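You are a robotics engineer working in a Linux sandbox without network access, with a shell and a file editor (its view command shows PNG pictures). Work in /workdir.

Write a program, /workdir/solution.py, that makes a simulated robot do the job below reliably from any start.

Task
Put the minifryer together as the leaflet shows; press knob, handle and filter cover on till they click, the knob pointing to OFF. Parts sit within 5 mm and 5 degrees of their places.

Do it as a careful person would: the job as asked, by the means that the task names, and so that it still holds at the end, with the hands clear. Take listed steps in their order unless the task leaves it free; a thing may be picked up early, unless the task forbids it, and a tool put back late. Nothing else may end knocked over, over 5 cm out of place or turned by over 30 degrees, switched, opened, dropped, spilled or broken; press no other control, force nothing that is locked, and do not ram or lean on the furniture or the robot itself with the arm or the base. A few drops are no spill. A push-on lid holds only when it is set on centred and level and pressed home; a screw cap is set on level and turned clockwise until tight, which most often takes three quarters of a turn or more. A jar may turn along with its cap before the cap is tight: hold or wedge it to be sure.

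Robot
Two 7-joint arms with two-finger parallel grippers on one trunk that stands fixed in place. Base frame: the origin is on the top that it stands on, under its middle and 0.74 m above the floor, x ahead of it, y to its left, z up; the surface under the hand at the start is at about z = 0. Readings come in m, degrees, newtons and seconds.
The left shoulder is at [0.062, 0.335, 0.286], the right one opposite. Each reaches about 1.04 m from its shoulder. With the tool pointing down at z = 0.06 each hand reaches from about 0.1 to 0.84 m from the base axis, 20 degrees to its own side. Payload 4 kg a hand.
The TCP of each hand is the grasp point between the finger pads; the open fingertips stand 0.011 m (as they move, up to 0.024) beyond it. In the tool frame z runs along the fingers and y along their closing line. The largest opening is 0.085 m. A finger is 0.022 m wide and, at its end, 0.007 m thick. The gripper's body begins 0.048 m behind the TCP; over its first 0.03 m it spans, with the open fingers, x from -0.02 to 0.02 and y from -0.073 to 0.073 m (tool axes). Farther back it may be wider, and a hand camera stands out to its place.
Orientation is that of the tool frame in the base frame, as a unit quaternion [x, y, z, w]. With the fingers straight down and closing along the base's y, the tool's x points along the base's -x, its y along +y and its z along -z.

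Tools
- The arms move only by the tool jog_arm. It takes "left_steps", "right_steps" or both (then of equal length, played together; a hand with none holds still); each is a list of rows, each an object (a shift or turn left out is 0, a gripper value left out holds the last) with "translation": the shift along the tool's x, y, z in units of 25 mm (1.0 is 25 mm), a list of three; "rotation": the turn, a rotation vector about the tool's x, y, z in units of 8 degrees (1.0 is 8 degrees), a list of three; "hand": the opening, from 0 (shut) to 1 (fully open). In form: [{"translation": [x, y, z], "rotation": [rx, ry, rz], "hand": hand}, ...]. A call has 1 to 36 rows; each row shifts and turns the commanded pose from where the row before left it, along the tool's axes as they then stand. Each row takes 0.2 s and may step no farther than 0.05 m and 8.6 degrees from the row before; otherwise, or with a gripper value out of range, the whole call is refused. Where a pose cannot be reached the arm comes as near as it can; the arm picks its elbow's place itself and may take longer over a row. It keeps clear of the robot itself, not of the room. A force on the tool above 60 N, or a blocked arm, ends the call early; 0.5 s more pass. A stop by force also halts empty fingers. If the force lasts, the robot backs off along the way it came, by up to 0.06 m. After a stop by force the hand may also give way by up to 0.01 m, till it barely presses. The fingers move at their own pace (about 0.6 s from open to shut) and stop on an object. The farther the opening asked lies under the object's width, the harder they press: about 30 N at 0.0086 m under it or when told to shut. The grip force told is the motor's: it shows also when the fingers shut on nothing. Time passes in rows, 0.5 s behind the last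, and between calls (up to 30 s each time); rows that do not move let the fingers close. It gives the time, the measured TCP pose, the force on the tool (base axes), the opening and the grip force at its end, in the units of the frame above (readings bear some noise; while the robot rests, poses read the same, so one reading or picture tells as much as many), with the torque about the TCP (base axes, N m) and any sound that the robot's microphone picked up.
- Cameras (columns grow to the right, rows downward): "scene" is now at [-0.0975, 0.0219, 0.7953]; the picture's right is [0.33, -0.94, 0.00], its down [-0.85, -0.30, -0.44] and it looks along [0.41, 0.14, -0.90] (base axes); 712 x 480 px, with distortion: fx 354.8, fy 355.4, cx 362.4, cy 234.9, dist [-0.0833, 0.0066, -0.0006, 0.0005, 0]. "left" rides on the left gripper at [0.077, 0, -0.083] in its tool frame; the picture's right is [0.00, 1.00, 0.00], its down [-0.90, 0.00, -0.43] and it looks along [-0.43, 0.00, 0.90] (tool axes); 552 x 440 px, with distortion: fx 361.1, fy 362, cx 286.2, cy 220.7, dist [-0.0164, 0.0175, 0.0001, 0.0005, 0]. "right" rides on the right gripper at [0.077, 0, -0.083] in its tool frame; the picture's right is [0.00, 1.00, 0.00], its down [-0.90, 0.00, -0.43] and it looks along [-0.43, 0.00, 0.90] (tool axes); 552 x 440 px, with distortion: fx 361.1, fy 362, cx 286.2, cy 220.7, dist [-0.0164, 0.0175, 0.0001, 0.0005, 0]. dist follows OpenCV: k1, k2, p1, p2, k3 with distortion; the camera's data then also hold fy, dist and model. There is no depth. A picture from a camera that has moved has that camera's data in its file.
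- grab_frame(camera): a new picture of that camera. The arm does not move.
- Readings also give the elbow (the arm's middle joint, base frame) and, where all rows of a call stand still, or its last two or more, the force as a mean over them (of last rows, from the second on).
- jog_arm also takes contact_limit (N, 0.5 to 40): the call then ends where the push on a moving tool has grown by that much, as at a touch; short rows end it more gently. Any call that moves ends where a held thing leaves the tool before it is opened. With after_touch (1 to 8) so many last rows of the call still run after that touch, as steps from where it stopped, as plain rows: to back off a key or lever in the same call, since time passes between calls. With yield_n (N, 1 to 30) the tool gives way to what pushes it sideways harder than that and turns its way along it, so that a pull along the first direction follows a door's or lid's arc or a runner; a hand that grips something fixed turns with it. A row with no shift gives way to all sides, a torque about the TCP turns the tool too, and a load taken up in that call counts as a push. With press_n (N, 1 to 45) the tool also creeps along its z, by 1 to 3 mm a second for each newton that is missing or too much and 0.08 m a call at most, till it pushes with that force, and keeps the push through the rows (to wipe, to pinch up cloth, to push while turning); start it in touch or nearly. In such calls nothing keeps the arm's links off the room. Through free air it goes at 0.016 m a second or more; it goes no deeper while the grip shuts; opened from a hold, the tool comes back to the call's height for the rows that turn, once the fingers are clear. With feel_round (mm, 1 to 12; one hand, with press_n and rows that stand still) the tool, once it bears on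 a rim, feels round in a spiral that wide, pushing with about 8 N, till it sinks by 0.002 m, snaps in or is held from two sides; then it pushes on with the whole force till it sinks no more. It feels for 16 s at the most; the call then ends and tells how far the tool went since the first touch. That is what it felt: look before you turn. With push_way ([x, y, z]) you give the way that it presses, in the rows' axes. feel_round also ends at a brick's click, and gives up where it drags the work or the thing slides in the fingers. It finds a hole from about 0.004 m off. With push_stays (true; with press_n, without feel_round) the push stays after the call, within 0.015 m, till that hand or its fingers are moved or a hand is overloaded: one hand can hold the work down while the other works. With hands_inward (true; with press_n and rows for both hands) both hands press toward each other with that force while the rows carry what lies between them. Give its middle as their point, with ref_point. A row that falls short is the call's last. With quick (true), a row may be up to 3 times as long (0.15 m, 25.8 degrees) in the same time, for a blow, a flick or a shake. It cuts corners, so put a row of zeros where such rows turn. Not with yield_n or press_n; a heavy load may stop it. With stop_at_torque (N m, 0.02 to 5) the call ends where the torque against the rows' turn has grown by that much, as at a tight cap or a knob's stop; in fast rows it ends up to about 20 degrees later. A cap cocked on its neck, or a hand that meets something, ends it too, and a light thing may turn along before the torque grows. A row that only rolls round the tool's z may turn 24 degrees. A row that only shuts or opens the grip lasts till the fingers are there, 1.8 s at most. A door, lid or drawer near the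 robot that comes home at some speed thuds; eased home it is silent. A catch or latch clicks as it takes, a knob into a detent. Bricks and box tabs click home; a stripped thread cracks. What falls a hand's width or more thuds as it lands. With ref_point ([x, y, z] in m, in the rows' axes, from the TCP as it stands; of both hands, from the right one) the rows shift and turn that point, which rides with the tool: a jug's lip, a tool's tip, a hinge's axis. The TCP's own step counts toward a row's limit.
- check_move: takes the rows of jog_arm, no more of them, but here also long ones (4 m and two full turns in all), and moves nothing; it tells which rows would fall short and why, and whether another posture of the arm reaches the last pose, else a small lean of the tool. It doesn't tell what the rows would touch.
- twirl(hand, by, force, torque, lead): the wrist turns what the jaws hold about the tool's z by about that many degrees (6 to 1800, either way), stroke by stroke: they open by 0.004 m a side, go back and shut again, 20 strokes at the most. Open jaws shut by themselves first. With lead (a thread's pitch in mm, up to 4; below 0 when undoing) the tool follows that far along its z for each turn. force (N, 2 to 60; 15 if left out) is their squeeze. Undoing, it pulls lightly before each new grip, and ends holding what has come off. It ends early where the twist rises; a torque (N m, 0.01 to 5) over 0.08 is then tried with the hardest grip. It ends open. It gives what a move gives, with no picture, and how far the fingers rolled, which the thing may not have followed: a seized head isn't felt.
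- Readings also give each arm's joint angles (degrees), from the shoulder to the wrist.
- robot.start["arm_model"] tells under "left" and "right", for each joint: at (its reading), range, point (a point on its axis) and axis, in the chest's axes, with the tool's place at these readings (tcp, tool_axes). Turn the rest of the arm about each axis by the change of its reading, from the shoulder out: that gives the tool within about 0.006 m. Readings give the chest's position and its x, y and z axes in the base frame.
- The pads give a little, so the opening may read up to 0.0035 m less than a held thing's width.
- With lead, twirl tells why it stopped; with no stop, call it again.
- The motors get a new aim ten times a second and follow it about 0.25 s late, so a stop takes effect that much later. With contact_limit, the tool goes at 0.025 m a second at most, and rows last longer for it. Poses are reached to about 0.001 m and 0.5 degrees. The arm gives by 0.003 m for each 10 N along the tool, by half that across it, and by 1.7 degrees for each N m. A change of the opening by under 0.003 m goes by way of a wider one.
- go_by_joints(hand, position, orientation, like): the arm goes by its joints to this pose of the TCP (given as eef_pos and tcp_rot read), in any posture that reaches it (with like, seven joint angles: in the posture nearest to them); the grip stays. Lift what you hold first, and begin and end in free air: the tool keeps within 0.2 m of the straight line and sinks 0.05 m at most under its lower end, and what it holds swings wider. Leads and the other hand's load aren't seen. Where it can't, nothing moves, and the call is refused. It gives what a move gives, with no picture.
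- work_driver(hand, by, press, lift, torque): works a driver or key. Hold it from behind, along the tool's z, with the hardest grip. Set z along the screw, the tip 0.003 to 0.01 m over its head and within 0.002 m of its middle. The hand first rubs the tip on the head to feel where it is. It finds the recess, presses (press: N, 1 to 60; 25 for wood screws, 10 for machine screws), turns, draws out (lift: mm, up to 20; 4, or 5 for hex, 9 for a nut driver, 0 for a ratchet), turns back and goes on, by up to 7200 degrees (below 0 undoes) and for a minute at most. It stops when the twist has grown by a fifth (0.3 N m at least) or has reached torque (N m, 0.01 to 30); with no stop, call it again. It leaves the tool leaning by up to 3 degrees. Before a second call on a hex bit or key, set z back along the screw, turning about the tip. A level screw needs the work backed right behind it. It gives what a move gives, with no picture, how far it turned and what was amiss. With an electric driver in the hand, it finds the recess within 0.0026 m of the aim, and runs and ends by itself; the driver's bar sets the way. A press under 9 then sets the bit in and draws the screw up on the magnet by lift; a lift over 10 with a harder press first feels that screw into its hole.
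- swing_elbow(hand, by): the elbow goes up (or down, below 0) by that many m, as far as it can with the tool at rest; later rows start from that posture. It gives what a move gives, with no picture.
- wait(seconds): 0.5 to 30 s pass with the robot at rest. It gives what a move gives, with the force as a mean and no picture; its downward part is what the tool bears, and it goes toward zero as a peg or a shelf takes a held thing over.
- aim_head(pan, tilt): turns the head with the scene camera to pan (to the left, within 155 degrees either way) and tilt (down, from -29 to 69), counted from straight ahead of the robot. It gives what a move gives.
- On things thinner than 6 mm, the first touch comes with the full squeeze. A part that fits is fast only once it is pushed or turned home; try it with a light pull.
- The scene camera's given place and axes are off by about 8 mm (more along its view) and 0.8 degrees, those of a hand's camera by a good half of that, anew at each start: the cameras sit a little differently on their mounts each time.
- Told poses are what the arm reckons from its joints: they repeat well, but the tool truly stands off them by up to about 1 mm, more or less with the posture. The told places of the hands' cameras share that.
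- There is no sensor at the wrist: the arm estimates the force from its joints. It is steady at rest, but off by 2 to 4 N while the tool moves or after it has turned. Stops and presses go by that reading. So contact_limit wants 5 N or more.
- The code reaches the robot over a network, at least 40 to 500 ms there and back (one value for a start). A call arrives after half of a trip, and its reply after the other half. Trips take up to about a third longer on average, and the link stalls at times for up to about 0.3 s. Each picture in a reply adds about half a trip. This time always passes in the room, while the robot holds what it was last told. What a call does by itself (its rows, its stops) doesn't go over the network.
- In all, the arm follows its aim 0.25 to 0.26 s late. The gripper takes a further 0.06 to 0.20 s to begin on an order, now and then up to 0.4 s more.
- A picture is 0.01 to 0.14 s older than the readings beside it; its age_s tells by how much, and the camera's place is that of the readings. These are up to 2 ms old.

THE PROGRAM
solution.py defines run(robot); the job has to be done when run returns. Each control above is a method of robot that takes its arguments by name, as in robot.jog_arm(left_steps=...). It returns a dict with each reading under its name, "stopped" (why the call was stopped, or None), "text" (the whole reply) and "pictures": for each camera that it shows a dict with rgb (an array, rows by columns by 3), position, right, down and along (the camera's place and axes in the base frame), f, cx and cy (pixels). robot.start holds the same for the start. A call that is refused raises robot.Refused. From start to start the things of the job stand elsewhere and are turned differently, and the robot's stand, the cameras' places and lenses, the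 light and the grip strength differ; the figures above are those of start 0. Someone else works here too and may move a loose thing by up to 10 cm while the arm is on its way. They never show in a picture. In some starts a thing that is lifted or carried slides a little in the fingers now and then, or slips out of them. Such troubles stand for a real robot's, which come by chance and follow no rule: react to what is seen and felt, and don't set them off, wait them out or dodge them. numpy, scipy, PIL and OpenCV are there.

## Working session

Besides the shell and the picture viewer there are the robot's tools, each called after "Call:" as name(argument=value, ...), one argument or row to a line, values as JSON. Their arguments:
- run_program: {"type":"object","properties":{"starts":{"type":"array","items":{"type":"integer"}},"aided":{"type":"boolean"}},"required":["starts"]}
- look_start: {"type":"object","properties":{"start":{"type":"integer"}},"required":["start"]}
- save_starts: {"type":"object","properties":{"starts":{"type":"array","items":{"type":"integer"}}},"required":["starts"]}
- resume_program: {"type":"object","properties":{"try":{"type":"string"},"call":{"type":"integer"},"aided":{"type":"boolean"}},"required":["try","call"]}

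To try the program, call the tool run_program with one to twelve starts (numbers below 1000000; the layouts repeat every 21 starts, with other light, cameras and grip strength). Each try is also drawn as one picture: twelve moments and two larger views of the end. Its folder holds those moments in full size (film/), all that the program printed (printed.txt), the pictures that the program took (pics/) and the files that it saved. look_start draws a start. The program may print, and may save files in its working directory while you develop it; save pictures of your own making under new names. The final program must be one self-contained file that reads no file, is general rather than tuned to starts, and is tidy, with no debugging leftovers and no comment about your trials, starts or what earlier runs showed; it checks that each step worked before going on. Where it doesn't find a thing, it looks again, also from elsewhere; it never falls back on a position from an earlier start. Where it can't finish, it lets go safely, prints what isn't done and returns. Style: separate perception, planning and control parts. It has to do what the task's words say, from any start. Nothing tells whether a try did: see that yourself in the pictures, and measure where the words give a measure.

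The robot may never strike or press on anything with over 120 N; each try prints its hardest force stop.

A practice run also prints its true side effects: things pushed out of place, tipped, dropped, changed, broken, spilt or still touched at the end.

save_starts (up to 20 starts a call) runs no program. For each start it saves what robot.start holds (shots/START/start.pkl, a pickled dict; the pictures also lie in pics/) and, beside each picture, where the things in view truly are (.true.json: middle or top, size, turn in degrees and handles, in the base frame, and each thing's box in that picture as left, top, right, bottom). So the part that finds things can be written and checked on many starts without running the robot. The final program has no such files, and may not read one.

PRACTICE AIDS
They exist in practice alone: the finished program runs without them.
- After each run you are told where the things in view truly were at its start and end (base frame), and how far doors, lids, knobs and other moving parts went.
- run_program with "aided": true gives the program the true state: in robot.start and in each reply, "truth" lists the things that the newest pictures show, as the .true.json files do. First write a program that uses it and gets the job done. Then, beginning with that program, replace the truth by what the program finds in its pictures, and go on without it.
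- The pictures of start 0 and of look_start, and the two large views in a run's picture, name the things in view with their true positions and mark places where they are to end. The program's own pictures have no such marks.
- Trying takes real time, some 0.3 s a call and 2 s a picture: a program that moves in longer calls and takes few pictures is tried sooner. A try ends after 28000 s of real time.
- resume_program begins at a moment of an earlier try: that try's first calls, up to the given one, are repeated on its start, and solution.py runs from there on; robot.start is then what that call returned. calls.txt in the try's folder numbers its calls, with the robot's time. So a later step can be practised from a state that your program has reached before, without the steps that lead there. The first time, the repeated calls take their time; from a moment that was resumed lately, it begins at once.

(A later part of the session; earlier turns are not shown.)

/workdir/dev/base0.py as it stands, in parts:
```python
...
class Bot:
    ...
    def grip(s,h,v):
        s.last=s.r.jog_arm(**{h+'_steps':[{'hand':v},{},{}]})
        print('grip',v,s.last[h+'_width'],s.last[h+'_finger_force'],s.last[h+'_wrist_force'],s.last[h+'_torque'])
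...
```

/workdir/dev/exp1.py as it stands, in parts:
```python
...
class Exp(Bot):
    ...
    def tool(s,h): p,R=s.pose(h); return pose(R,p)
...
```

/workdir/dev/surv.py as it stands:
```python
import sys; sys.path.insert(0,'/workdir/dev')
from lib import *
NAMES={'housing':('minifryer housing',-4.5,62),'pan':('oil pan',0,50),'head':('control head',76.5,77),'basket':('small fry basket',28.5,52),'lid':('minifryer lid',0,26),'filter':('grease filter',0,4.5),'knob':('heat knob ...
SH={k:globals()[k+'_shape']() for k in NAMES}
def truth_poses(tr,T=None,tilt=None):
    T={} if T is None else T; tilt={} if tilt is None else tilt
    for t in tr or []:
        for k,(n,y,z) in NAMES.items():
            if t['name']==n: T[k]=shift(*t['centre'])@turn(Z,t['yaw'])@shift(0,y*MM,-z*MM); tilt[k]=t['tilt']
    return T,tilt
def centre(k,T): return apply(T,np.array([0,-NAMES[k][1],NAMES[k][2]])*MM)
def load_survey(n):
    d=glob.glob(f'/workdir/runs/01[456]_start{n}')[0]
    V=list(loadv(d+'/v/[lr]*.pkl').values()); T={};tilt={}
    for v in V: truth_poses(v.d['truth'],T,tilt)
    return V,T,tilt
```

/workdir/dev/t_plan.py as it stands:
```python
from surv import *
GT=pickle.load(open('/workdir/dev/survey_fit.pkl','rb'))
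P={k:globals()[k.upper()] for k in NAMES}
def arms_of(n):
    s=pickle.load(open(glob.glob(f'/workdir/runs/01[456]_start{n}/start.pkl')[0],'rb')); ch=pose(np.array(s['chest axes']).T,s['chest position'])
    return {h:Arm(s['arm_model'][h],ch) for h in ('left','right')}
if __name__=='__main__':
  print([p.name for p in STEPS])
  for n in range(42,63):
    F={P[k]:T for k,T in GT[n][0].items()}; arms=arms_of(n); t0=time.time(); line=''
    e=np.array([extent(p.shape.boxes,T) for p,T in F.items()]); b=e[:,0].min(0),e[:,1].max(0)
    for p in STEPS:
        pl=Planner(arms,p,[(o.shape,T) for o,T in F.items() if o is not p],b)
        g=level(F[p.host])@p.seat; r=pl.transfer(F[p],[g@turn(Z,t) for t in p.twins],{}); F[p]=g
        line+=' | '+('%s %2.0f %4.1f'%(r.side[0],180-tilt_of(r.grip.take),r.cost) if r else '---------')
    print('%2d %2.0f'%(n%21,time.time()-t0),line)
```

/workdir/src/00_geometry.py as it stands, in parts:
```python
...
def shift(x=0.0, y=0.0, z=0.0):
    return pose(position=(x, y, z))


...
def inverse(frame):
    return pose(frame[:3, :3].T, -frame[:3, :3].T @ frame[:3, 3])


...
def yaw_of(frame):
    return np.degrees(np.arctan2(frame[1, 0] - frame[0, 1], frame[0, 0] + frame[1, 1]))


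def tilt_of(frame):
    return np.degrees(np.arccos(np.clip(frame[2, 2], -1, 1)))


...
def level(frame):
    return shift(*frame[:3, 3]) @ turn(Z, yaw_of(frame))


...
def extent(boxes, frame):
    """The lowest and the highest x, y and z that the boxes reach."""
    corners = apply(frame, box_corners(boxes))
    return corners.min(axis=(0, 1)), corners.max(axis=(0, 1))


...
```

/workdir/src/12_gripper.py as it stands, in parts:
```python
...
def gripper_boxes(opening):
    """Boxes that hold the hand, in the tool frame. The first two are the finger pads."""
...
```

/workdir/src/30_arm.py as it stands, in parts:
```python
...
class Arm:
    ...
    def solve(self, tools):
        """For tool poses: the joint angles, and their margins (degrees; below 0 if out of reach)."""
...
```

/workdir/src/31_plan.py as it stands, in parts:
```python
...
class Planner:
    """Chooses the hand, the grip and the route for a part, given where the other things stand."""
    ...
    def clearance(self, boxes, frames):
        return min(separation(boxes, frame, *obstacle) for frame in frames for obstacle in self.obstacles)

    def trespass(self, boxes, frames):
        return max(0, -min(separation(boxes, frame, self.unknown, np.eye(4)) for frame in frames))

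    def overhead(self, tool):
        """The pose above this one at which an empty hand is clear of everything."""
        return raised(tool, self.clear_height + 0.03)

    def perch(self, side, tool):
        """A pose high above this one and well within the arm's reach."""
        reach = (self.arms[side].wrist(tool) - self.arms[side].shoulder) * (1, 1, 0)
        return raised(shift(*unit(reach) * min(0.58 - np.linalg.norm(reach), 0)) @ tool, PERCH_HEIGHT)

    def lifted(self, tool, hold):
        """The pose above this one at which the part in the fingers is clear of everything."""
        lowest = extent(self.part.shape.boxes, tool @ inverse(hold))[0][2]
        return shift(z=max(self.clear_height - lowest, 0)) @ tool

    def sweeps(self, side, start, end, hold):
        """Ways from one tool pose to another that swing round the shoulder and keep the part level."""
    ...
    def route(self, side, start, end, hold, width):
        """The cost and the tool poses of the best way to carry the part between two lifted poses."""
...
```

```bash
cd /workdir/dev && cat > t_why.py <<'EOF'
from t_plan import *
def why(pl,side,tool,grip):
    near=tool@shift(z=-STAND_OFF); way=[tool,tool@shift(z=-STAND_OFF/2),near,pl.overhead(near),pl.perch(side,near)]
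    q,m=pl.arms[side].solve(way); hand=gripper_boxes(min(grip.width+2*grip.play,FULL_OPENING))
    return 'm%s q7 %4.0f f%3.0f b%3.0f t%3.0f'%(m.round().astype(int),q[0,6],1e3*min(pl.clearance(b[:4],way[:1]) for b in (hand,gripper_boxes(grip.width))),1e3*pl.clearance(hand[4:],way[:4]),1e3*pl.trespass(hand,way)),m[0]
for a in sys.argv[1:]:
    n,k=a.split(':'); n=int(n)+42; F={P[k]:T for k,T in GT[n][0].items()}; arms=arms_of(n)
    e=np.array([extent(p.shape.boxes,T) for p,T in F.items()]); b=e[:,0].min(0),e[:,1].max(0)
    for p in STEPS:
        g=level(F[p.host])@p.seat
        if p is P[k]: break
        F[p]=g
    print(a,F[p][:3,3].round(3),g[:3,3].round(3))
    pl=Planner(arms,p,[(o.shape,T) for o,T in F.items() if o is not p],b)
    for side in arms:
        for j,gr in enumerate(p.grips):
            w1,m1=why(pl,side,F[p]@gr.take,gr); w2,m2=why(pl,side,shift(z=p.drop+.003)@g@gr.leave,gr)
            if min(m1,m2)>-10: print(side[0],j,round(180-tilt_of(gr.take)),w1,'|',w2,pl.route(side,pl.lifted(F[p]@gr.take,gr.hold),pl.lifted(g@gr.hold,gr.hold),gr.hold,gr.width)[0])
EOF
python t_why.py 0:handle 3:handle 5:handle 7:handle 8:handle 12:handle 5:knob 10:head 10:knob 11:filter 11:cover 13:filter 20:head
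```

```text
0:handle [0.204 0.247 0.   ] [0.283 0.185 0.127]
l 2 20 m[24 36 51 39 27] q7    2 f  5 b -7 t  0 | m[ 0 14 30 45 51] q7   96 f  6 b 36 t  0 0.14
l 15 20 m[-3  1  3  9 11] q7 -178 f  5 b -7 t  0 | m[ 0 14 30 45 51] q7  -84 f  6 b 36 t  0 1.7930584443693558
r 0 40 m[76 80 82 72 65] q7  -32 f  5 b-30 t  0 | m[57 53 49 45 38] q7   61 f  7 b 38 t  0 inf
r 1 30 m[78 83 87 70 62] q7  -62 f  5 b-21 t  0 | m[60 56 52 48 39] q7   75 f  7 b 37 t  0 inf
r 2 20 m[73 71 68 54 51] q7 -102 f  5 b -7 t  0 | m[61 56 51 48 38] q7   89 f  6 b 36 t  0 inf
r 3 10 m[47 46 46 42 40] q7 -128 f  5 b  3 t  0 | m[58 53 48 45 35] q7  102 f  6 b 34 t  0 inf
r 4 0 m[34 34 34 34 27] q7 -141 f  5 b 13 t  0 | m[53 47 42 39 28] q7  113 f  6 b 32 t  0 inf
r 5 10 m[28 28 28 20 20] q7 -147 f  5 b 18 t  0 | m[45 39 34 30 22] q7  122 f  7 b 33 t  0 inf
r 6 20 m[ 25  25  23 -90  13] q7 -150 f  5 b -9 t  0 | m[36 30 24 20 18] q7  127 f  6 b 34 t  0 inf
r 7 30 m[ 10 -90 -90 -90   8] q7 -149 f  5 b-13 t  0 | m[26 20 13  8 14] q7  131 f  7 b 34 t  0 inf
r 10 30 m[ 10 -12 -90 -90   8] q7   31 f  5 b-16 t  0 | m[26 20 13  8 14] q7  -49 f  7 b 34 t  0 inf
r 11 20 m[ 34  29  23 -90  13] q7   30 f  5 b-16 t  0 | m[36 30 24 20 18] q7  -53 f  6 b 34 t  0 inf
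r 12 10 m[50 47 43 20 20] q7   33 f  5 b  1 t  0 | m[45 39 34 30 22] q7  -58 f  6 b 33 t  0 inf
r 13 0 m[63 63 59 37 27] q7   39 f  5 b 20 t  0 | m[53 47 42 39 28] q7  -67 f  6 b 32 t  0 inf
r 14 10 m[74 75 74 52 42] q7   52 f  5 b  3 t  0 | m[58 53 48 45 35] q7  -78 f  7 b 34 t  0 inf
r 15 20 m[78 83 85 63 54] q7   78 f  5 b -7 t  0 | m[61 56 51 48 38] q7  -91 f  6 b 36 t  0 inf
r 16 30 m[57 62 66 70 62] q7  118 f  5 b-21 t  0 | m[60 56 51 48 39] q7 -105 f  7 b 37 t  0 inf
r 17 40 m[27 30 34 72 65] q7  148 f  5 b-30 t  0 | m[56 53 49 45 38] q7 -119 f  7 b 38 t  0 inf
3:handle [0.155 0.366 0.002] [0.283 0.234 0.127]
r 4 0 m[ 22  21  18 -90  26] q7  -59 f  5 b-39 t  0 | m[46 41 36 32 26] q7  112 f  6 b 32 t  0 inf
r 5 10 m[36 36 35 15 32] q7  -69 f  5 b-90 t  0 | m[38 33 27 23 22] q7  119 f  7 b 33 t  0 inf
r 6 20 m[46 47 47 33 37] q7  -83 f  5 b-104 t  0 | m[29 23 16 11 18] q7  123 f  6 b 34 t  0 inf
r 7 30 m[52 54 55 44 41] q7  -99 f  5 b-101 t  0 | m[ 19  11  -4 -90  15] q7  125 f  7 b 34 t  0 inf
r 8 40 m[57 58 59 47 43] q7 -114 f  5 b-97 t  0 | m[  7 -90 -90 -90  12] q7  123 f  7 b 31 t  0 inf
r 9 40 m[57 59 59 47 43] q7   66 f  5 b-97 t  0 | m[  7 -90 -90 -90  12] q7  -57 f  7 b 31 t  0 inf
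r 10 30 m[52 54 55 44 41] q7   81 f  5 b-101 t  0 | m[ 19  11  -4 -90  15] q7  -55 f  7 b 34 t  0 inf
r 11 20 m[46 47 47 33 37] q7   97 f  5 b-104 t  0 | m[29 23 16 11 18] q7  -57 f  6 b 34 t  0 inf
r 12 10 m[36 36 35 16 32] q7  111 f  5 b-90 t  0 | m[38 33 27 23 22] q7  -61 f  6 b 33 t  0 inf
r 13 0 m[ 23  21  18 -90  26] q7  121 f  5 b-73 t  0 | m[46 41 36 32 26] q7  -68 f  6 b 32 t  0 inf
5:handle [0.154 0.408 0.004] [0.195 0.221 0.13 ]
r 5 10 m[  7   6   3 -90  30] q7  -73 f  6 b-34 t  0 | m[47 42 37 33 24] q7  109 f  7 b 33 t  0 inf
r 6 20 m[ 20  20  20 -90  34] q7  -83 f  7 b-44 t  0 | m[42 36 31 27 21] q7  117 f  7 b 34 t  0 inf
r 7 30 m[27 27 27  9 36] q7  -94 f  7 b-59 t  0 | m[35 30 24 20 19] q7  122 f  6 b 34 t  0 inf
r 8 40 m[30 31 31 20 37] q7 -104 f  7 b-69 t  0 | m[28 22 16 12 16] q7  126 f  7 b 31 t  0 inf
r 9 40 m[30 31 31 20 37] q7   76 f  7 b-69 t  0 | m[28 22 16 12 16] q7  -54 f  7 b 31 t  0 inf
r 10 30 m[27 28 28  9 36] q7   86 f  7 b-59 t  0 | m[35 30 24 20 19] q7  -58 f  7 b 34 t  0 inf
r 11 20 m[ 20  20  20 -90  34] q7   97 f  7 b-53 t  0 | m[42 36 31 27 21] q7  -63 f  7 b 34 t  0 inf
r 12 10 m[  8   6   3 -90  30] q7  107 f  6 b-49 t  0 | m[47 42 37 33 24] q7  -71 f  7 b 33 t  0 inf
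7:handle [0.194 0.304 0.008] [0.276 0.13  0.127]
l 8 40 m[ 1 -2 -2 13 17] q7  167 f 12 b 12 t  0 | m[10 11 12 13  7] q7  165 f  7 b 31 t  0 inf
l 9 40 m[ 1 15 31 34 21] q7  -13 f 12 b 12 t  0 | m[34 28 22 16  7] q7  -15 f  7 b 31 t  0 0.33710314884633924
r 3 10 m[ 18  11   0 -90  17] q7   -2 f 12 b 19 t  0 | m[63 57 52 49 39] q7   97 f  6 b 34 t  0 inf
r 4 0 m[43 42 40 21 26] q7   -2 f 12 b 13 t  0 | m[59 53 48 44 34] q7  110 f  6 b 32 t  0 inf
r 5 10 m[61 61 61 47 37] q7   -3 f 12 b  9 t  0 | m[52 47 41 38 28] q7  120 f  7 b 33 t  0 inf
r 6 20 m[75 77 78 67 57] q7   -6 f 12 b  9 t  0 | m[44 39 33 29 20] q7  128 f  6 b 34 t  0 inf
r 7 30 m[78 83 88 82 76] q7  -38 f 12 b 11 t  0 | m[36 30 24 20 14] q7  133 f  7 b 34 t  0 inf
r 8 40 m[77 82 87 95 90] q7    8 f 12 b 12 t  0 | m[27 21 15 10 11] q7  137 f  7 b 31 t  0 inf
r 9 40 m[3 4 5 8 2] q7    8 f 12 b 12 t  0 | m[27 21 15 10 11] q7  -44 f  7 b 31 t  0 inf
r 10 30 m[33 23 16  0 -1] q7  142 f 12 b 11 t  0 | m[36 30 24 20 15] q7  -47 f  7 b 34 t  0 inf
r 11 20 m[ 1  1  0 -2 -3] q7  174 f 12 b  9 t  0 | m[44 39 33 29 20] q7  -52 f  6 b 34 t  0 inf
r 12 10 m[-2 -2 -2 -3 -3] q7  177 f 12 b  9 t  0 | m[52 47 41 38 28] q7  -60 f  6 b 33 t  0 inf
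r 13 0 m[-3 -3 -3 -4 -4] q7  178 f 12 b 13 t  0 | m[59 53 48 44 34] q7  -70 f  6 b 32 t  0 inf
r 14 10 m[ -3  -4  -4 -90  -4] q7  178 f 12 b 19 t  0 | m[63 57 52 49 39] q7  -83 f  7 b 34 t  0 inf
8:handle [0.293 0.393 0.007] [0.271 0.243 0.128]
l 4 0 m[-2  6 16 19 20] q7 -174 f 12 b  1 t  0 | m[22 22 22 22 22] q7  153 f  6 b 32 t  0 0.6172371385014916
l 5 10 m[ 2  5  7 12 13] q7 -173 f 12 b-10 t  0 | m[13 13 14 14 15] q7  162 f  7 b 33 t  0 1.5659320079414742
l 6 20 m[0 2 4 8 9] q7 -175 f 12 b-14 t  0 | m[ 8  9  9 10 11] q7  167 f  6 b 34 t  0 2.47857954363342
l 7 30 m[-1  1  2  6  7] q7 -176 f 12 b-19 t  0 | m[6 6 6 7 8] q7  169 f  7 b 34 t  0 3.1861865928500297
l 8 40 m[-1  0  1  4  6] q7 -176 f 12 b-26 t  0 | m[4 4 5 6 7] q7  171 f  7 b 31 t  0 inf
l 9 40 m[55 49 42 19 10] q7    4 f 12 b-27 t  0 | m[38 32 25 20 10] q7   -9 f  7 b 31 t  0 0.20614238671148916
l 10 30 m[67 60 54 29 18] q7    4 f 12 b-19 t  0 | m[47 40 34 29 18] q7  -11 f  7 b 34 t  0 0.1
l 11 20 m[73 73 66 38 27] q7    5 f 12 b-14 t  0 | m[57 49 42 38 27] q7  -13 f  6 b 34 t  0 0.1
l 12 10 m[36 46 58 47 35] q7    7 f 12 b-10 t  0 | m[64 58 51 46 35] q7  -18 f  7 b 33 t  0 0.1
l 13 0 m[-2  6 16 55 43] q7    6 f 12 b  1 t  0 | m[34 51 59 54 42] q7  -27 f  6 b 32 t  0 0.1
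12:handle [0.212 0.435 0.01 ] [0.26  0.197 0.129]
l 8 40 m[-8 -4  3 26 26] q7 -165 f 15 b 39 t  0 | m[5 6 6 7 8] q7  170 f  7 b 31 t  0 2.7492395205593216
l 9 40 m[-8  4 18 37 26] q7   15 f 15 b 36 t  0 | m[37 31 25 19  9] q7  -10 f  7 b 31 t  0 0.21763399782314485
r 0 40 m[ 11  13  13 -90  38] q7  -88 f 15 b 11 t  0 | m[51 46 42 38 31] q7   60 f  7 b 21 t  0 inf
r 1 30 m[  2   4   3 -90  36] q7  -98 f 15 b 30 t  0 | m[54 50 45 41 33] q7   71 f  7 b 24 t  0 inf
r 16 30 m[  2   4   4 -90  36] q7   82 f 15 b 43 t  0 | m[54 50 45 41 33] q7 -109 f  7 b 34 t  0 inf
r 17 40 m[ 11  13  14 -90  38] q7   92 f 15 b 38 t  0 | m[51 46 42 38 31] q7 -120 f  7 b 29 t  0 inf
5:knob [ 0.169 -0.3    0.002] [0.419 0.206 0.178]
l 1 20 m[  7 -90 -90 -90  14] q7  -43 f 15 b 41 t  0 | m[59 53 47 47 42] q7  -74 f  9 b 47 t  0 inf
l 2 10 m[ 30  26  21 -90  19] q7  -44 f 15 b 27 t  0 | m[60 54 48 48 44] q7  -90 f  8 b 46 t  0 inf
l 3 0 m[45 43 41 25 25] q7  -49 f 15 b  9 t  0 | m[59 52 46 46 42] q7 -105 f  7 b 44 t  0 inf
l 4 10 m[56 55 54 40 31] q7  -59 f 16 b-22 t  0 | m[54 48 41 41 37] q7 -118 f  8 b 46 t  0 inf
l 5 20 m[64 65 65 50 39] q7  -74 f 16 b-30 t  0 | m[47 41 35 35 31] q7 -128 f  9 b 47 t  0 inf
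l 6 30 m[71 72 73 57 47] q7  -96 f 16 b-48 t  0 | m[39 35 29 29 24] q7 -136 f 10 b 43 t  0 inf
l 7 30 m[71 72 73 57 47] q7   84 f 16 b-48 t  0 | m[41 35 29 29 24] q7   44 f 10 b 43 t  0 inf
l 8 20 m[65 65 65 51 39] q7  106 f 16 b-30 t  0 | m[48 41 35 35 31] q7   52 f  9 b 47 t  0 inf
l 9 10 m[54 54 53 40 31] q7  121 f 16 b-27 t  0 | m[54 48 41 41 37] q7   62 f  8 b 46 t  0 inf
l 10 0 m[44 43 41 25 25] q7  131 f 15 b-25 t  0 | m[59 52 46 46 42] q7   75 f  7 b 44 t  0 inf
l 11 10 m[ 30  26  21 -90  19] q7  136 f 15 b  1 t  0 | m[60 54 48 48 44] q7   90 f  8 b 46 t  0 inf
l 12 20 m[  7 -12 -90 -90  14] q7  137 f 15 b  9 t  0 | m[59 53 47 47 42] q7  106 f  9 b 47 t  0 inf
10:head [ 0.331 -0.563  0.008] [ 0.494 -0.176  0.029]
r 0 30 m[43 37 31 31 16] q7  -27 f120 b153 t 21 | m[36 30 24 24 13] q7   41 f 24 b 54 t  0 inf
r 1 20 m[53 47 41 41 25] q7  -32 f113 b145 t  0 | m[45 39 34 34 22] q7   46 f 24 b 58 t  0 inf
r 2 10 m[64 57 51 51 34] q7  -39 f102 b125 t  0 | m[54 48 42 42 30] q7   53 f 24 b 61 t  0 inf
r 3 0 m[73 67 60 60 42] q7  -51 f 88 b110 t  0 | m[62 56 50 50 38] q7   64 f 24 b 63 t  0 inf
r 4 10 m[80 73 66 66 48] q7  -71 f 87 b118 t  0 | m[67 61 55 55 43] q7   79 f 24 b 61 t  0 inf
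r 5 20 m[70 76 69 69 51] q7  -97 f 95 b121 t  0 | m[69 63 58 58 45] q7   96 f 24 b 58 t  0 inf
r 6 30 m[51 57 61 61 50] q7 -124 f104 b117 t  0 | m[62 62 57 57 45] q7  113 f 24 b 54 t  0 inf
r 7 30 m[53 62 68 68 50] q7   56 f104 b104 t  0 | m[67 62 57 57 45] q7  -67 f 24 b 54 t  0 inf
r 8 20 m[70 76 69 69 51] q7   83 f 95 b121 t  0 | m[69 63 58 58 45] q7  -84 f 24 b 58 t  0 inf
r 9 10 m[66 64 63 63 48] q7  109 f 87 b118 t  0 | m[67 61 55 55 43] q7 -101 f 24 b 61 t  0 inf
r 10 0 m[46 46 47 47 42] q7  129 f 88 b110 t  0 | m[59 56 50 50 38] q7 -116 f 24 b 63 t  0 inf
r 11 10 m[34 35 35 35 34] q7  141 f102 b125 t  0 | m[48 48 42 42 30] q7 -127 f 24 b 61 t  0 inf
r 12 20 m[27 28 28 28 25] q7  148 f113 b145 t  0 | m[41 39 34 34 22] q7 -134 f 24 b 58 t  0 inf
r 13 30 m[22 23 24 24 16] q7  153 f120 b153 t 21 | m[36 30 24 24 13] q7 -139 f 24 b 54 t  0 inf
10:knob [ 0.117 -0.668  0.001] [ 0.494 -0.176  0.175]
r 0 30 m[49 43 37 18  6] q7    4 f 14 b 42 t129 | m[30 24 17 17 12] q7   43 f 10 b 43 t  0 inf
r 1 20 m[63 57 51 31 19] q7    5 f 14 b 46 t 65 | m[38 32 26 26 22] q7   48 f  9 b 47 t  0 inf
r 2 10 m[78 72 65 43 30] q7    6 f 14 b 49 t  5 | m[47 41 35 35 30] q7   55 f  8 b 46 t  0 inf
r 3 0 m[81 87 80 56 42] q7   10 f 14 b 51 t  0 | m[54 48 42 42 38] q7   64 f  7 b 44 t  0 inf
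r 4 10 m[39 42 47 68 53] q7   32 f 14 b 50 t  0 | m[59 53 47 47 43] q7   77 f  8 b 46 t  0 inf
r 5 20 m[-2 -4 -2 58 63] q7   -5 f 14 b 47 t  0 | m[61 56 50 50 45] q7   91 f  9 b 47 t  0 inf
r 8 20 m[-2 -4 -2 15 12] q7   -5 f 14 b 47 t  0 | m[61 56 50 50 45] q7  -89 f  9 b 47 t  0 inf
r 9 10 m[27 15 12  7  7] q7 -148 f 14 b 50 t  0 | m[59 53 47 47 43] q7 -103 f  8 b 46 t  0 inf
r 10 0 m[5 5 4 4 4] q7 -170 f 14 b 51 t  0 | m[54 48 42 42 38] q7 -116 f  7 b 44 t  0 inf
r 11 10 m[1 2 2 2 2] q7 -174 f 14 b 49 t  0 | m[47 41 35 35 30] q7 -125 f  8 b 46 t  0 inf
r 12 20 m[0 0 0 1 1] q7 -175 f 14 b 46 t 65 | m[38 32 26 26 22] q7 -132 f  9 b 47 t  0 inf
r 13 30 m[-1 -1  0  0  1] q7 -176 f 14 b 42 t129 | m[30 24 17 17 12] q7 -137 f 10 b 43 t  0 inf
11:filter [ 0.035 -0.496 -0.001] [ 0.439 -0.145  0.142]
l 4 20 m[  6  13  17 -90  41] q7   30 f  4 b-40 t  0 | m[ 20  12  -6 -12  16] q7  131 f  3 b 13 t  0 inf
l 5 20 m[  5  12  17 -90  25] q7 -150 f  4 b-50 t  0 | m[ 20  12  -6 -12  16] q7  -49 f  3 b 13 t  0 inf
r 0 20 m[28 40 55 38 27] q7   -1 f  4 b 38 t  0 | m[38 35 34 33 30] q7  137 f  3 b 28 t  0 inf
r 9 20 m[-4 -2 -1  2  3] q7  179 f  4 b 38 t  0 | m[90 83 77 75 64] q7  -43 f  3 b 28 t  0 inf
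r 14 20 m[-9  3 17 32 31] q7  179 f  4 b 38 t  0 | m[66 60 54 53 44] q7  103 f  2 b  2 t  0 inf
r 15 20 m[-9  3 17 43 31] q7   -1 f  4 b 38 t  0 | m[66 60 54 53 44] q7  -77 f  2 b  2 t  0 0.28
11:cover [ 0.192 -0.371  0.009] [ 0.439 -0.145  0.142]
l 0 30 m[34 32 30  0 -3] q7  -31 f  6 b-20 t  0 | m[64 60 56 53 45] q7   87 f  3 b 20 t  0 inf
l 2 10 m[ 0  0 -1 -5 -5] q7  175 f  6 b-22 t  0 | m[54 49 44 42 32] q7  114 f  3 b 28 t  0 inf
l 3 0 m[ -4  -4  -4 -90  -5] q7  179 f  6 b-18 t  0 | m[45 40 35 32 26] q7  123 f  3 b 21 t  0 inf
l 10 0 m[ 18  16  13 -90  27] q7   -1 f  6 b-18 t  0 | m[45 40 35 32 26] q7  -57 f  3 b 21 t  0 inf
l 11 10 m[43 44 45 28 38] q7   -5 f  6 b-22 t  0 | m[54 49 44 42 32] q7  -66 f  3 b 28 t  0 inf
l 12 20 m[60 62 65 52 44] q7  -10 f  6 b-22 t  0 | m[61 56 52 49 40] q7  -78 f  3 b 25 t  0 inf
l 13 30 m[72 76 80 70 63] q7  -31 f  6 b-20 t  0 | m[64 60 56 53 45] q7  -93 f  3 b 20 t  0 inf
13:filter [ 0.106  0.211 -0.003] [0.399 0.255 0.14 ]
l 10 20 m[-7  6 22 40 27] q7   -2 f  3 b-13 t  0 | m[71 65 58 57 46] q7  -76 f  2 b  2 t  0 0.2
l 19 20 m[-7 -5 -4 -3 -3] q7  178 f  3 b-13 t  0 | m[71 65 58 57 46] q7  104 f  2 b  2 t  0 inf
r 0 20 m[54 49 44 23 17] q7  -51 f  2 b-25 t  0 | m[50 49 47 46 40] q7  117 f  3 b 28 t  0 inf
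r 1 10 m[63 58 54 31 21] q7  -59 f  2 b-17 t  0 | m[38 35 32 31 33] q7  127 f  3 b 28 t  0 inf
r 2 0 m[70 66 61 38 28] q7  -72 f  1 b -4 t  0 | m[22 15  5  2 26] q7  133 f  3 b 21 t  0 inf
r 7 0 m[67 66 61 38 28] q7  108 f  1 b -4 t  0 | m[21 15  5  2 26] q7  -47 f  3 b 21 t  0 inf
r 8 10 m[54 55 54 31 21] q7  121 f  2 b-17 t  0 | m[38 35 32 31 33] q7  -53 f  3 b 28 t  0 inf
r 9 20 m[46 47 44 23 17] q7  129 f  2 b-25 t  0 | m[50 49 47 46 40] q7  -63 f  3 b 28 t  0 inf
r 12 0 m[13 13 13 14 14] q7 -162 f  2 b -4 t  0 | m[21 14  4  2 26] q7   43 f  2 b  0 t  0 inf
r 13 10 m[10 10 10 12 12] q7 -165 f  2 b-38 t  0 | m[39 36 33 32 33] q7   49 f  2 b  0 t  0 inf
r 14 20 m[ 9  9 10 -5  9] q7 -166 f  2 b-86 t  0 | m[52 51 49 49 41] q7   59 f  2 b  2 t  0 inf
r 15 20 m[34 29 22 -5  9] q7   14 f  2 b-86 t  0 | m[52 51 49 49 41] q7 -121 f  2 b  2 t  0 inf
r 16 10 m[52 48 42 20 16] q7   15 f  2 b-64 t  0 | m[39 36 33 32 33] q7 -131 f  2 b  0 t  0 inf
r 17 0 m[70 65 61 38 28] q7   18 f  2 b-34 t  0 | m[21 14  4  2 26] q7 -137 f  2 b  0 t  0 inf
20:head [ 0.517 -0.293  0.01 ] [0.355 0.137 0.029]
l 0 30 m[ 9  9  6  6 40] q7  110 f 95 b109 t  0 | m[69 66 59 59 46] q7  -58 f 24 b 54 t  0 inf
l 13 30 m[ 9  9  6  6 40] q7  -70 f 95 b109 t  0 | m[53 57 59 59 46] q7  122 f 24 b 54 t  0 inf
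r 0 30 m[56 16  6  6 -2] q7   76 f 95 b109 t  0 | m[  2 -90 -90 -90   5] q7   26 f 24 b 54 t  0 inf
r 1 20 m[ 2  0 -1 -1 -3] q7 -173 f 95 b112 t  0 | m[21 14  4  4 11] q7   25 f 24 b 58 t  0 inf
r 2 10 m[-1 -2 -2 -2 -3] q7 -176 f 96 b115 t  0 | m[37 31 25 25 18] q7   26 f 24 b 61 t  0 inf
r 3 0 m[-3 -3 -3 -3 -4] q7 -178 f 95 b114 t  0 | m[52 47 42 42 29] q7   30 f 24 b 63 t  0 inf
r 4 10 m[-3 -3 -3 -3 -4] q7 -178 f 95 b124 t  0 | m[66 61 56 56 44] q7   38 f 24 b 61 t  0 inf
r 5 20 m[-4 -4 -4 -4 -4] q7 -179 f 95 b125 t  0 | m[79 74 69 69 57] q7   52 f 24 b 58 t  0 inf
r 6 30 m[-4 -4 -4 -4 -4] q7 -179 f 95 b120 t 34 | m[88 84 80 80 67] q7   78 f 24 b 54 t  0 inf
r 7 30 m[21 14  6  6  3] q7    1 f 95 b120 t 34 | m[72 69 66 66 55] q7 -103 f 24 b 54 t  0 inf
r 8 20 m[35 29 23 23  9] q7    1 f 95 b125 t  7 | m[47 45 45 45 40] q7 -128 f 24 b 58 t  0 inf
r 9 10 m[50 44 39 39 23] q7    2 f 95 b124 t  0 | m[33 33 32 32 31] q7 -142 f 24 b 61 t  0 inf
r 10 0 m[66 60 54 54 38] q7    2 f 95 b114 t  0 | m[25 25 25 25 25] q7 -150 f 24 b 63 t  0 inf
r 11 10 m[81 75 69 69 52] q7    3 f 96 b115 t  0 | m[22 22 22 22 18] q7 -153 f 24 b 61 t  0 inf
r 12 20 m[98 92 86 86 67] q7    7 f 95 b112 t  0 | m[20 13  4  4 11] q7 -155 f 24 b 58 t  0 inf
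r 13 30 m[55 54 55 55 81] q7   75 f 95 b109 t  0 | m[  2 -90 -90 -90   5] q7 -154 f 24 b 54 t  0 inf
```

```bash
cd /workdir/dev && cat > /tmp/t.py <<'EOF'
import sys; sys.path.insert(0,'/workdir/dev')
from t_plan import *
n=52;F={P[k]:T for k,T in GT[n][0].items()}; arms=arms_of(n)
e=np.array([extent(p.shape.boxes,T) for p,T in F.items()]); b=e[:,0].min(0),e[:,1].max(0)
p=HEAD;g=level(F[p.host])@p.seat;gr=p.grips[3]
pl=Planner(arms,p,[(o.shape,T) for o,T in F.items() if o is not p],b)
print(arms['right'].axes.round(2),arms['right'].rest)
for tools in pl.sweeps('right',pl.lifted(F[p]@gr.take,gr.hold),pl.lifted(g@gr.hold,gr.hold),gr.hold):
    q,m=arms['right'].solve(tools); print(np.c_[q,m,[yaw_of(t@inverse(gr.hold)) for t in tools]].round()); break
EOF
python /tmp/t.py
```

```text
[[ 0.    0.    1.  ]
 [ 0.08  1.    0.  ]
 [-0.37  0.03 -0.93]
 [ 0.62  0.75 -0.22]
 [-0.74  0.65  0.15]
 [ 0.66  0.75 -0.  ]
 [-0.    0.    1.  ]] [  -4.84   21.53   36.59   81.51  -12.74   81.03 -138.48]
[[ -41.    9.    0.  102.   -0.   70.  -52.   47.   87.]
 [ -35.   10.    0.  100.   -0.   70.  -76.   47.   69.]
 [ -29.   11.    0.   99.   -0.   70. -101.   47.   50.]
 [ -23.   13.    0.   97.   -0.   70. -125.   47.   32.]
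 [ -17.   14.    0.   95.    0.   71. -150.   25.   14.]
 [ -11.   15.    0.   93.    0.   71. -174.    1.   -5.]
 [  -5.   17.    0.   92.    0.   72.  162.   13.  -23.]
 [   1.   18.    0.   90.    0.   72.  137.   38.  -41.]
 [   7.   19.    0.   88.    0.   73.  113.   44.  -60.]
 [  13.   21.    0.   86.    0.   74.   88.   43.  -78.]
 [  19.   22.    0.   84.    0.   74.   64.   43.  -97.]]
```

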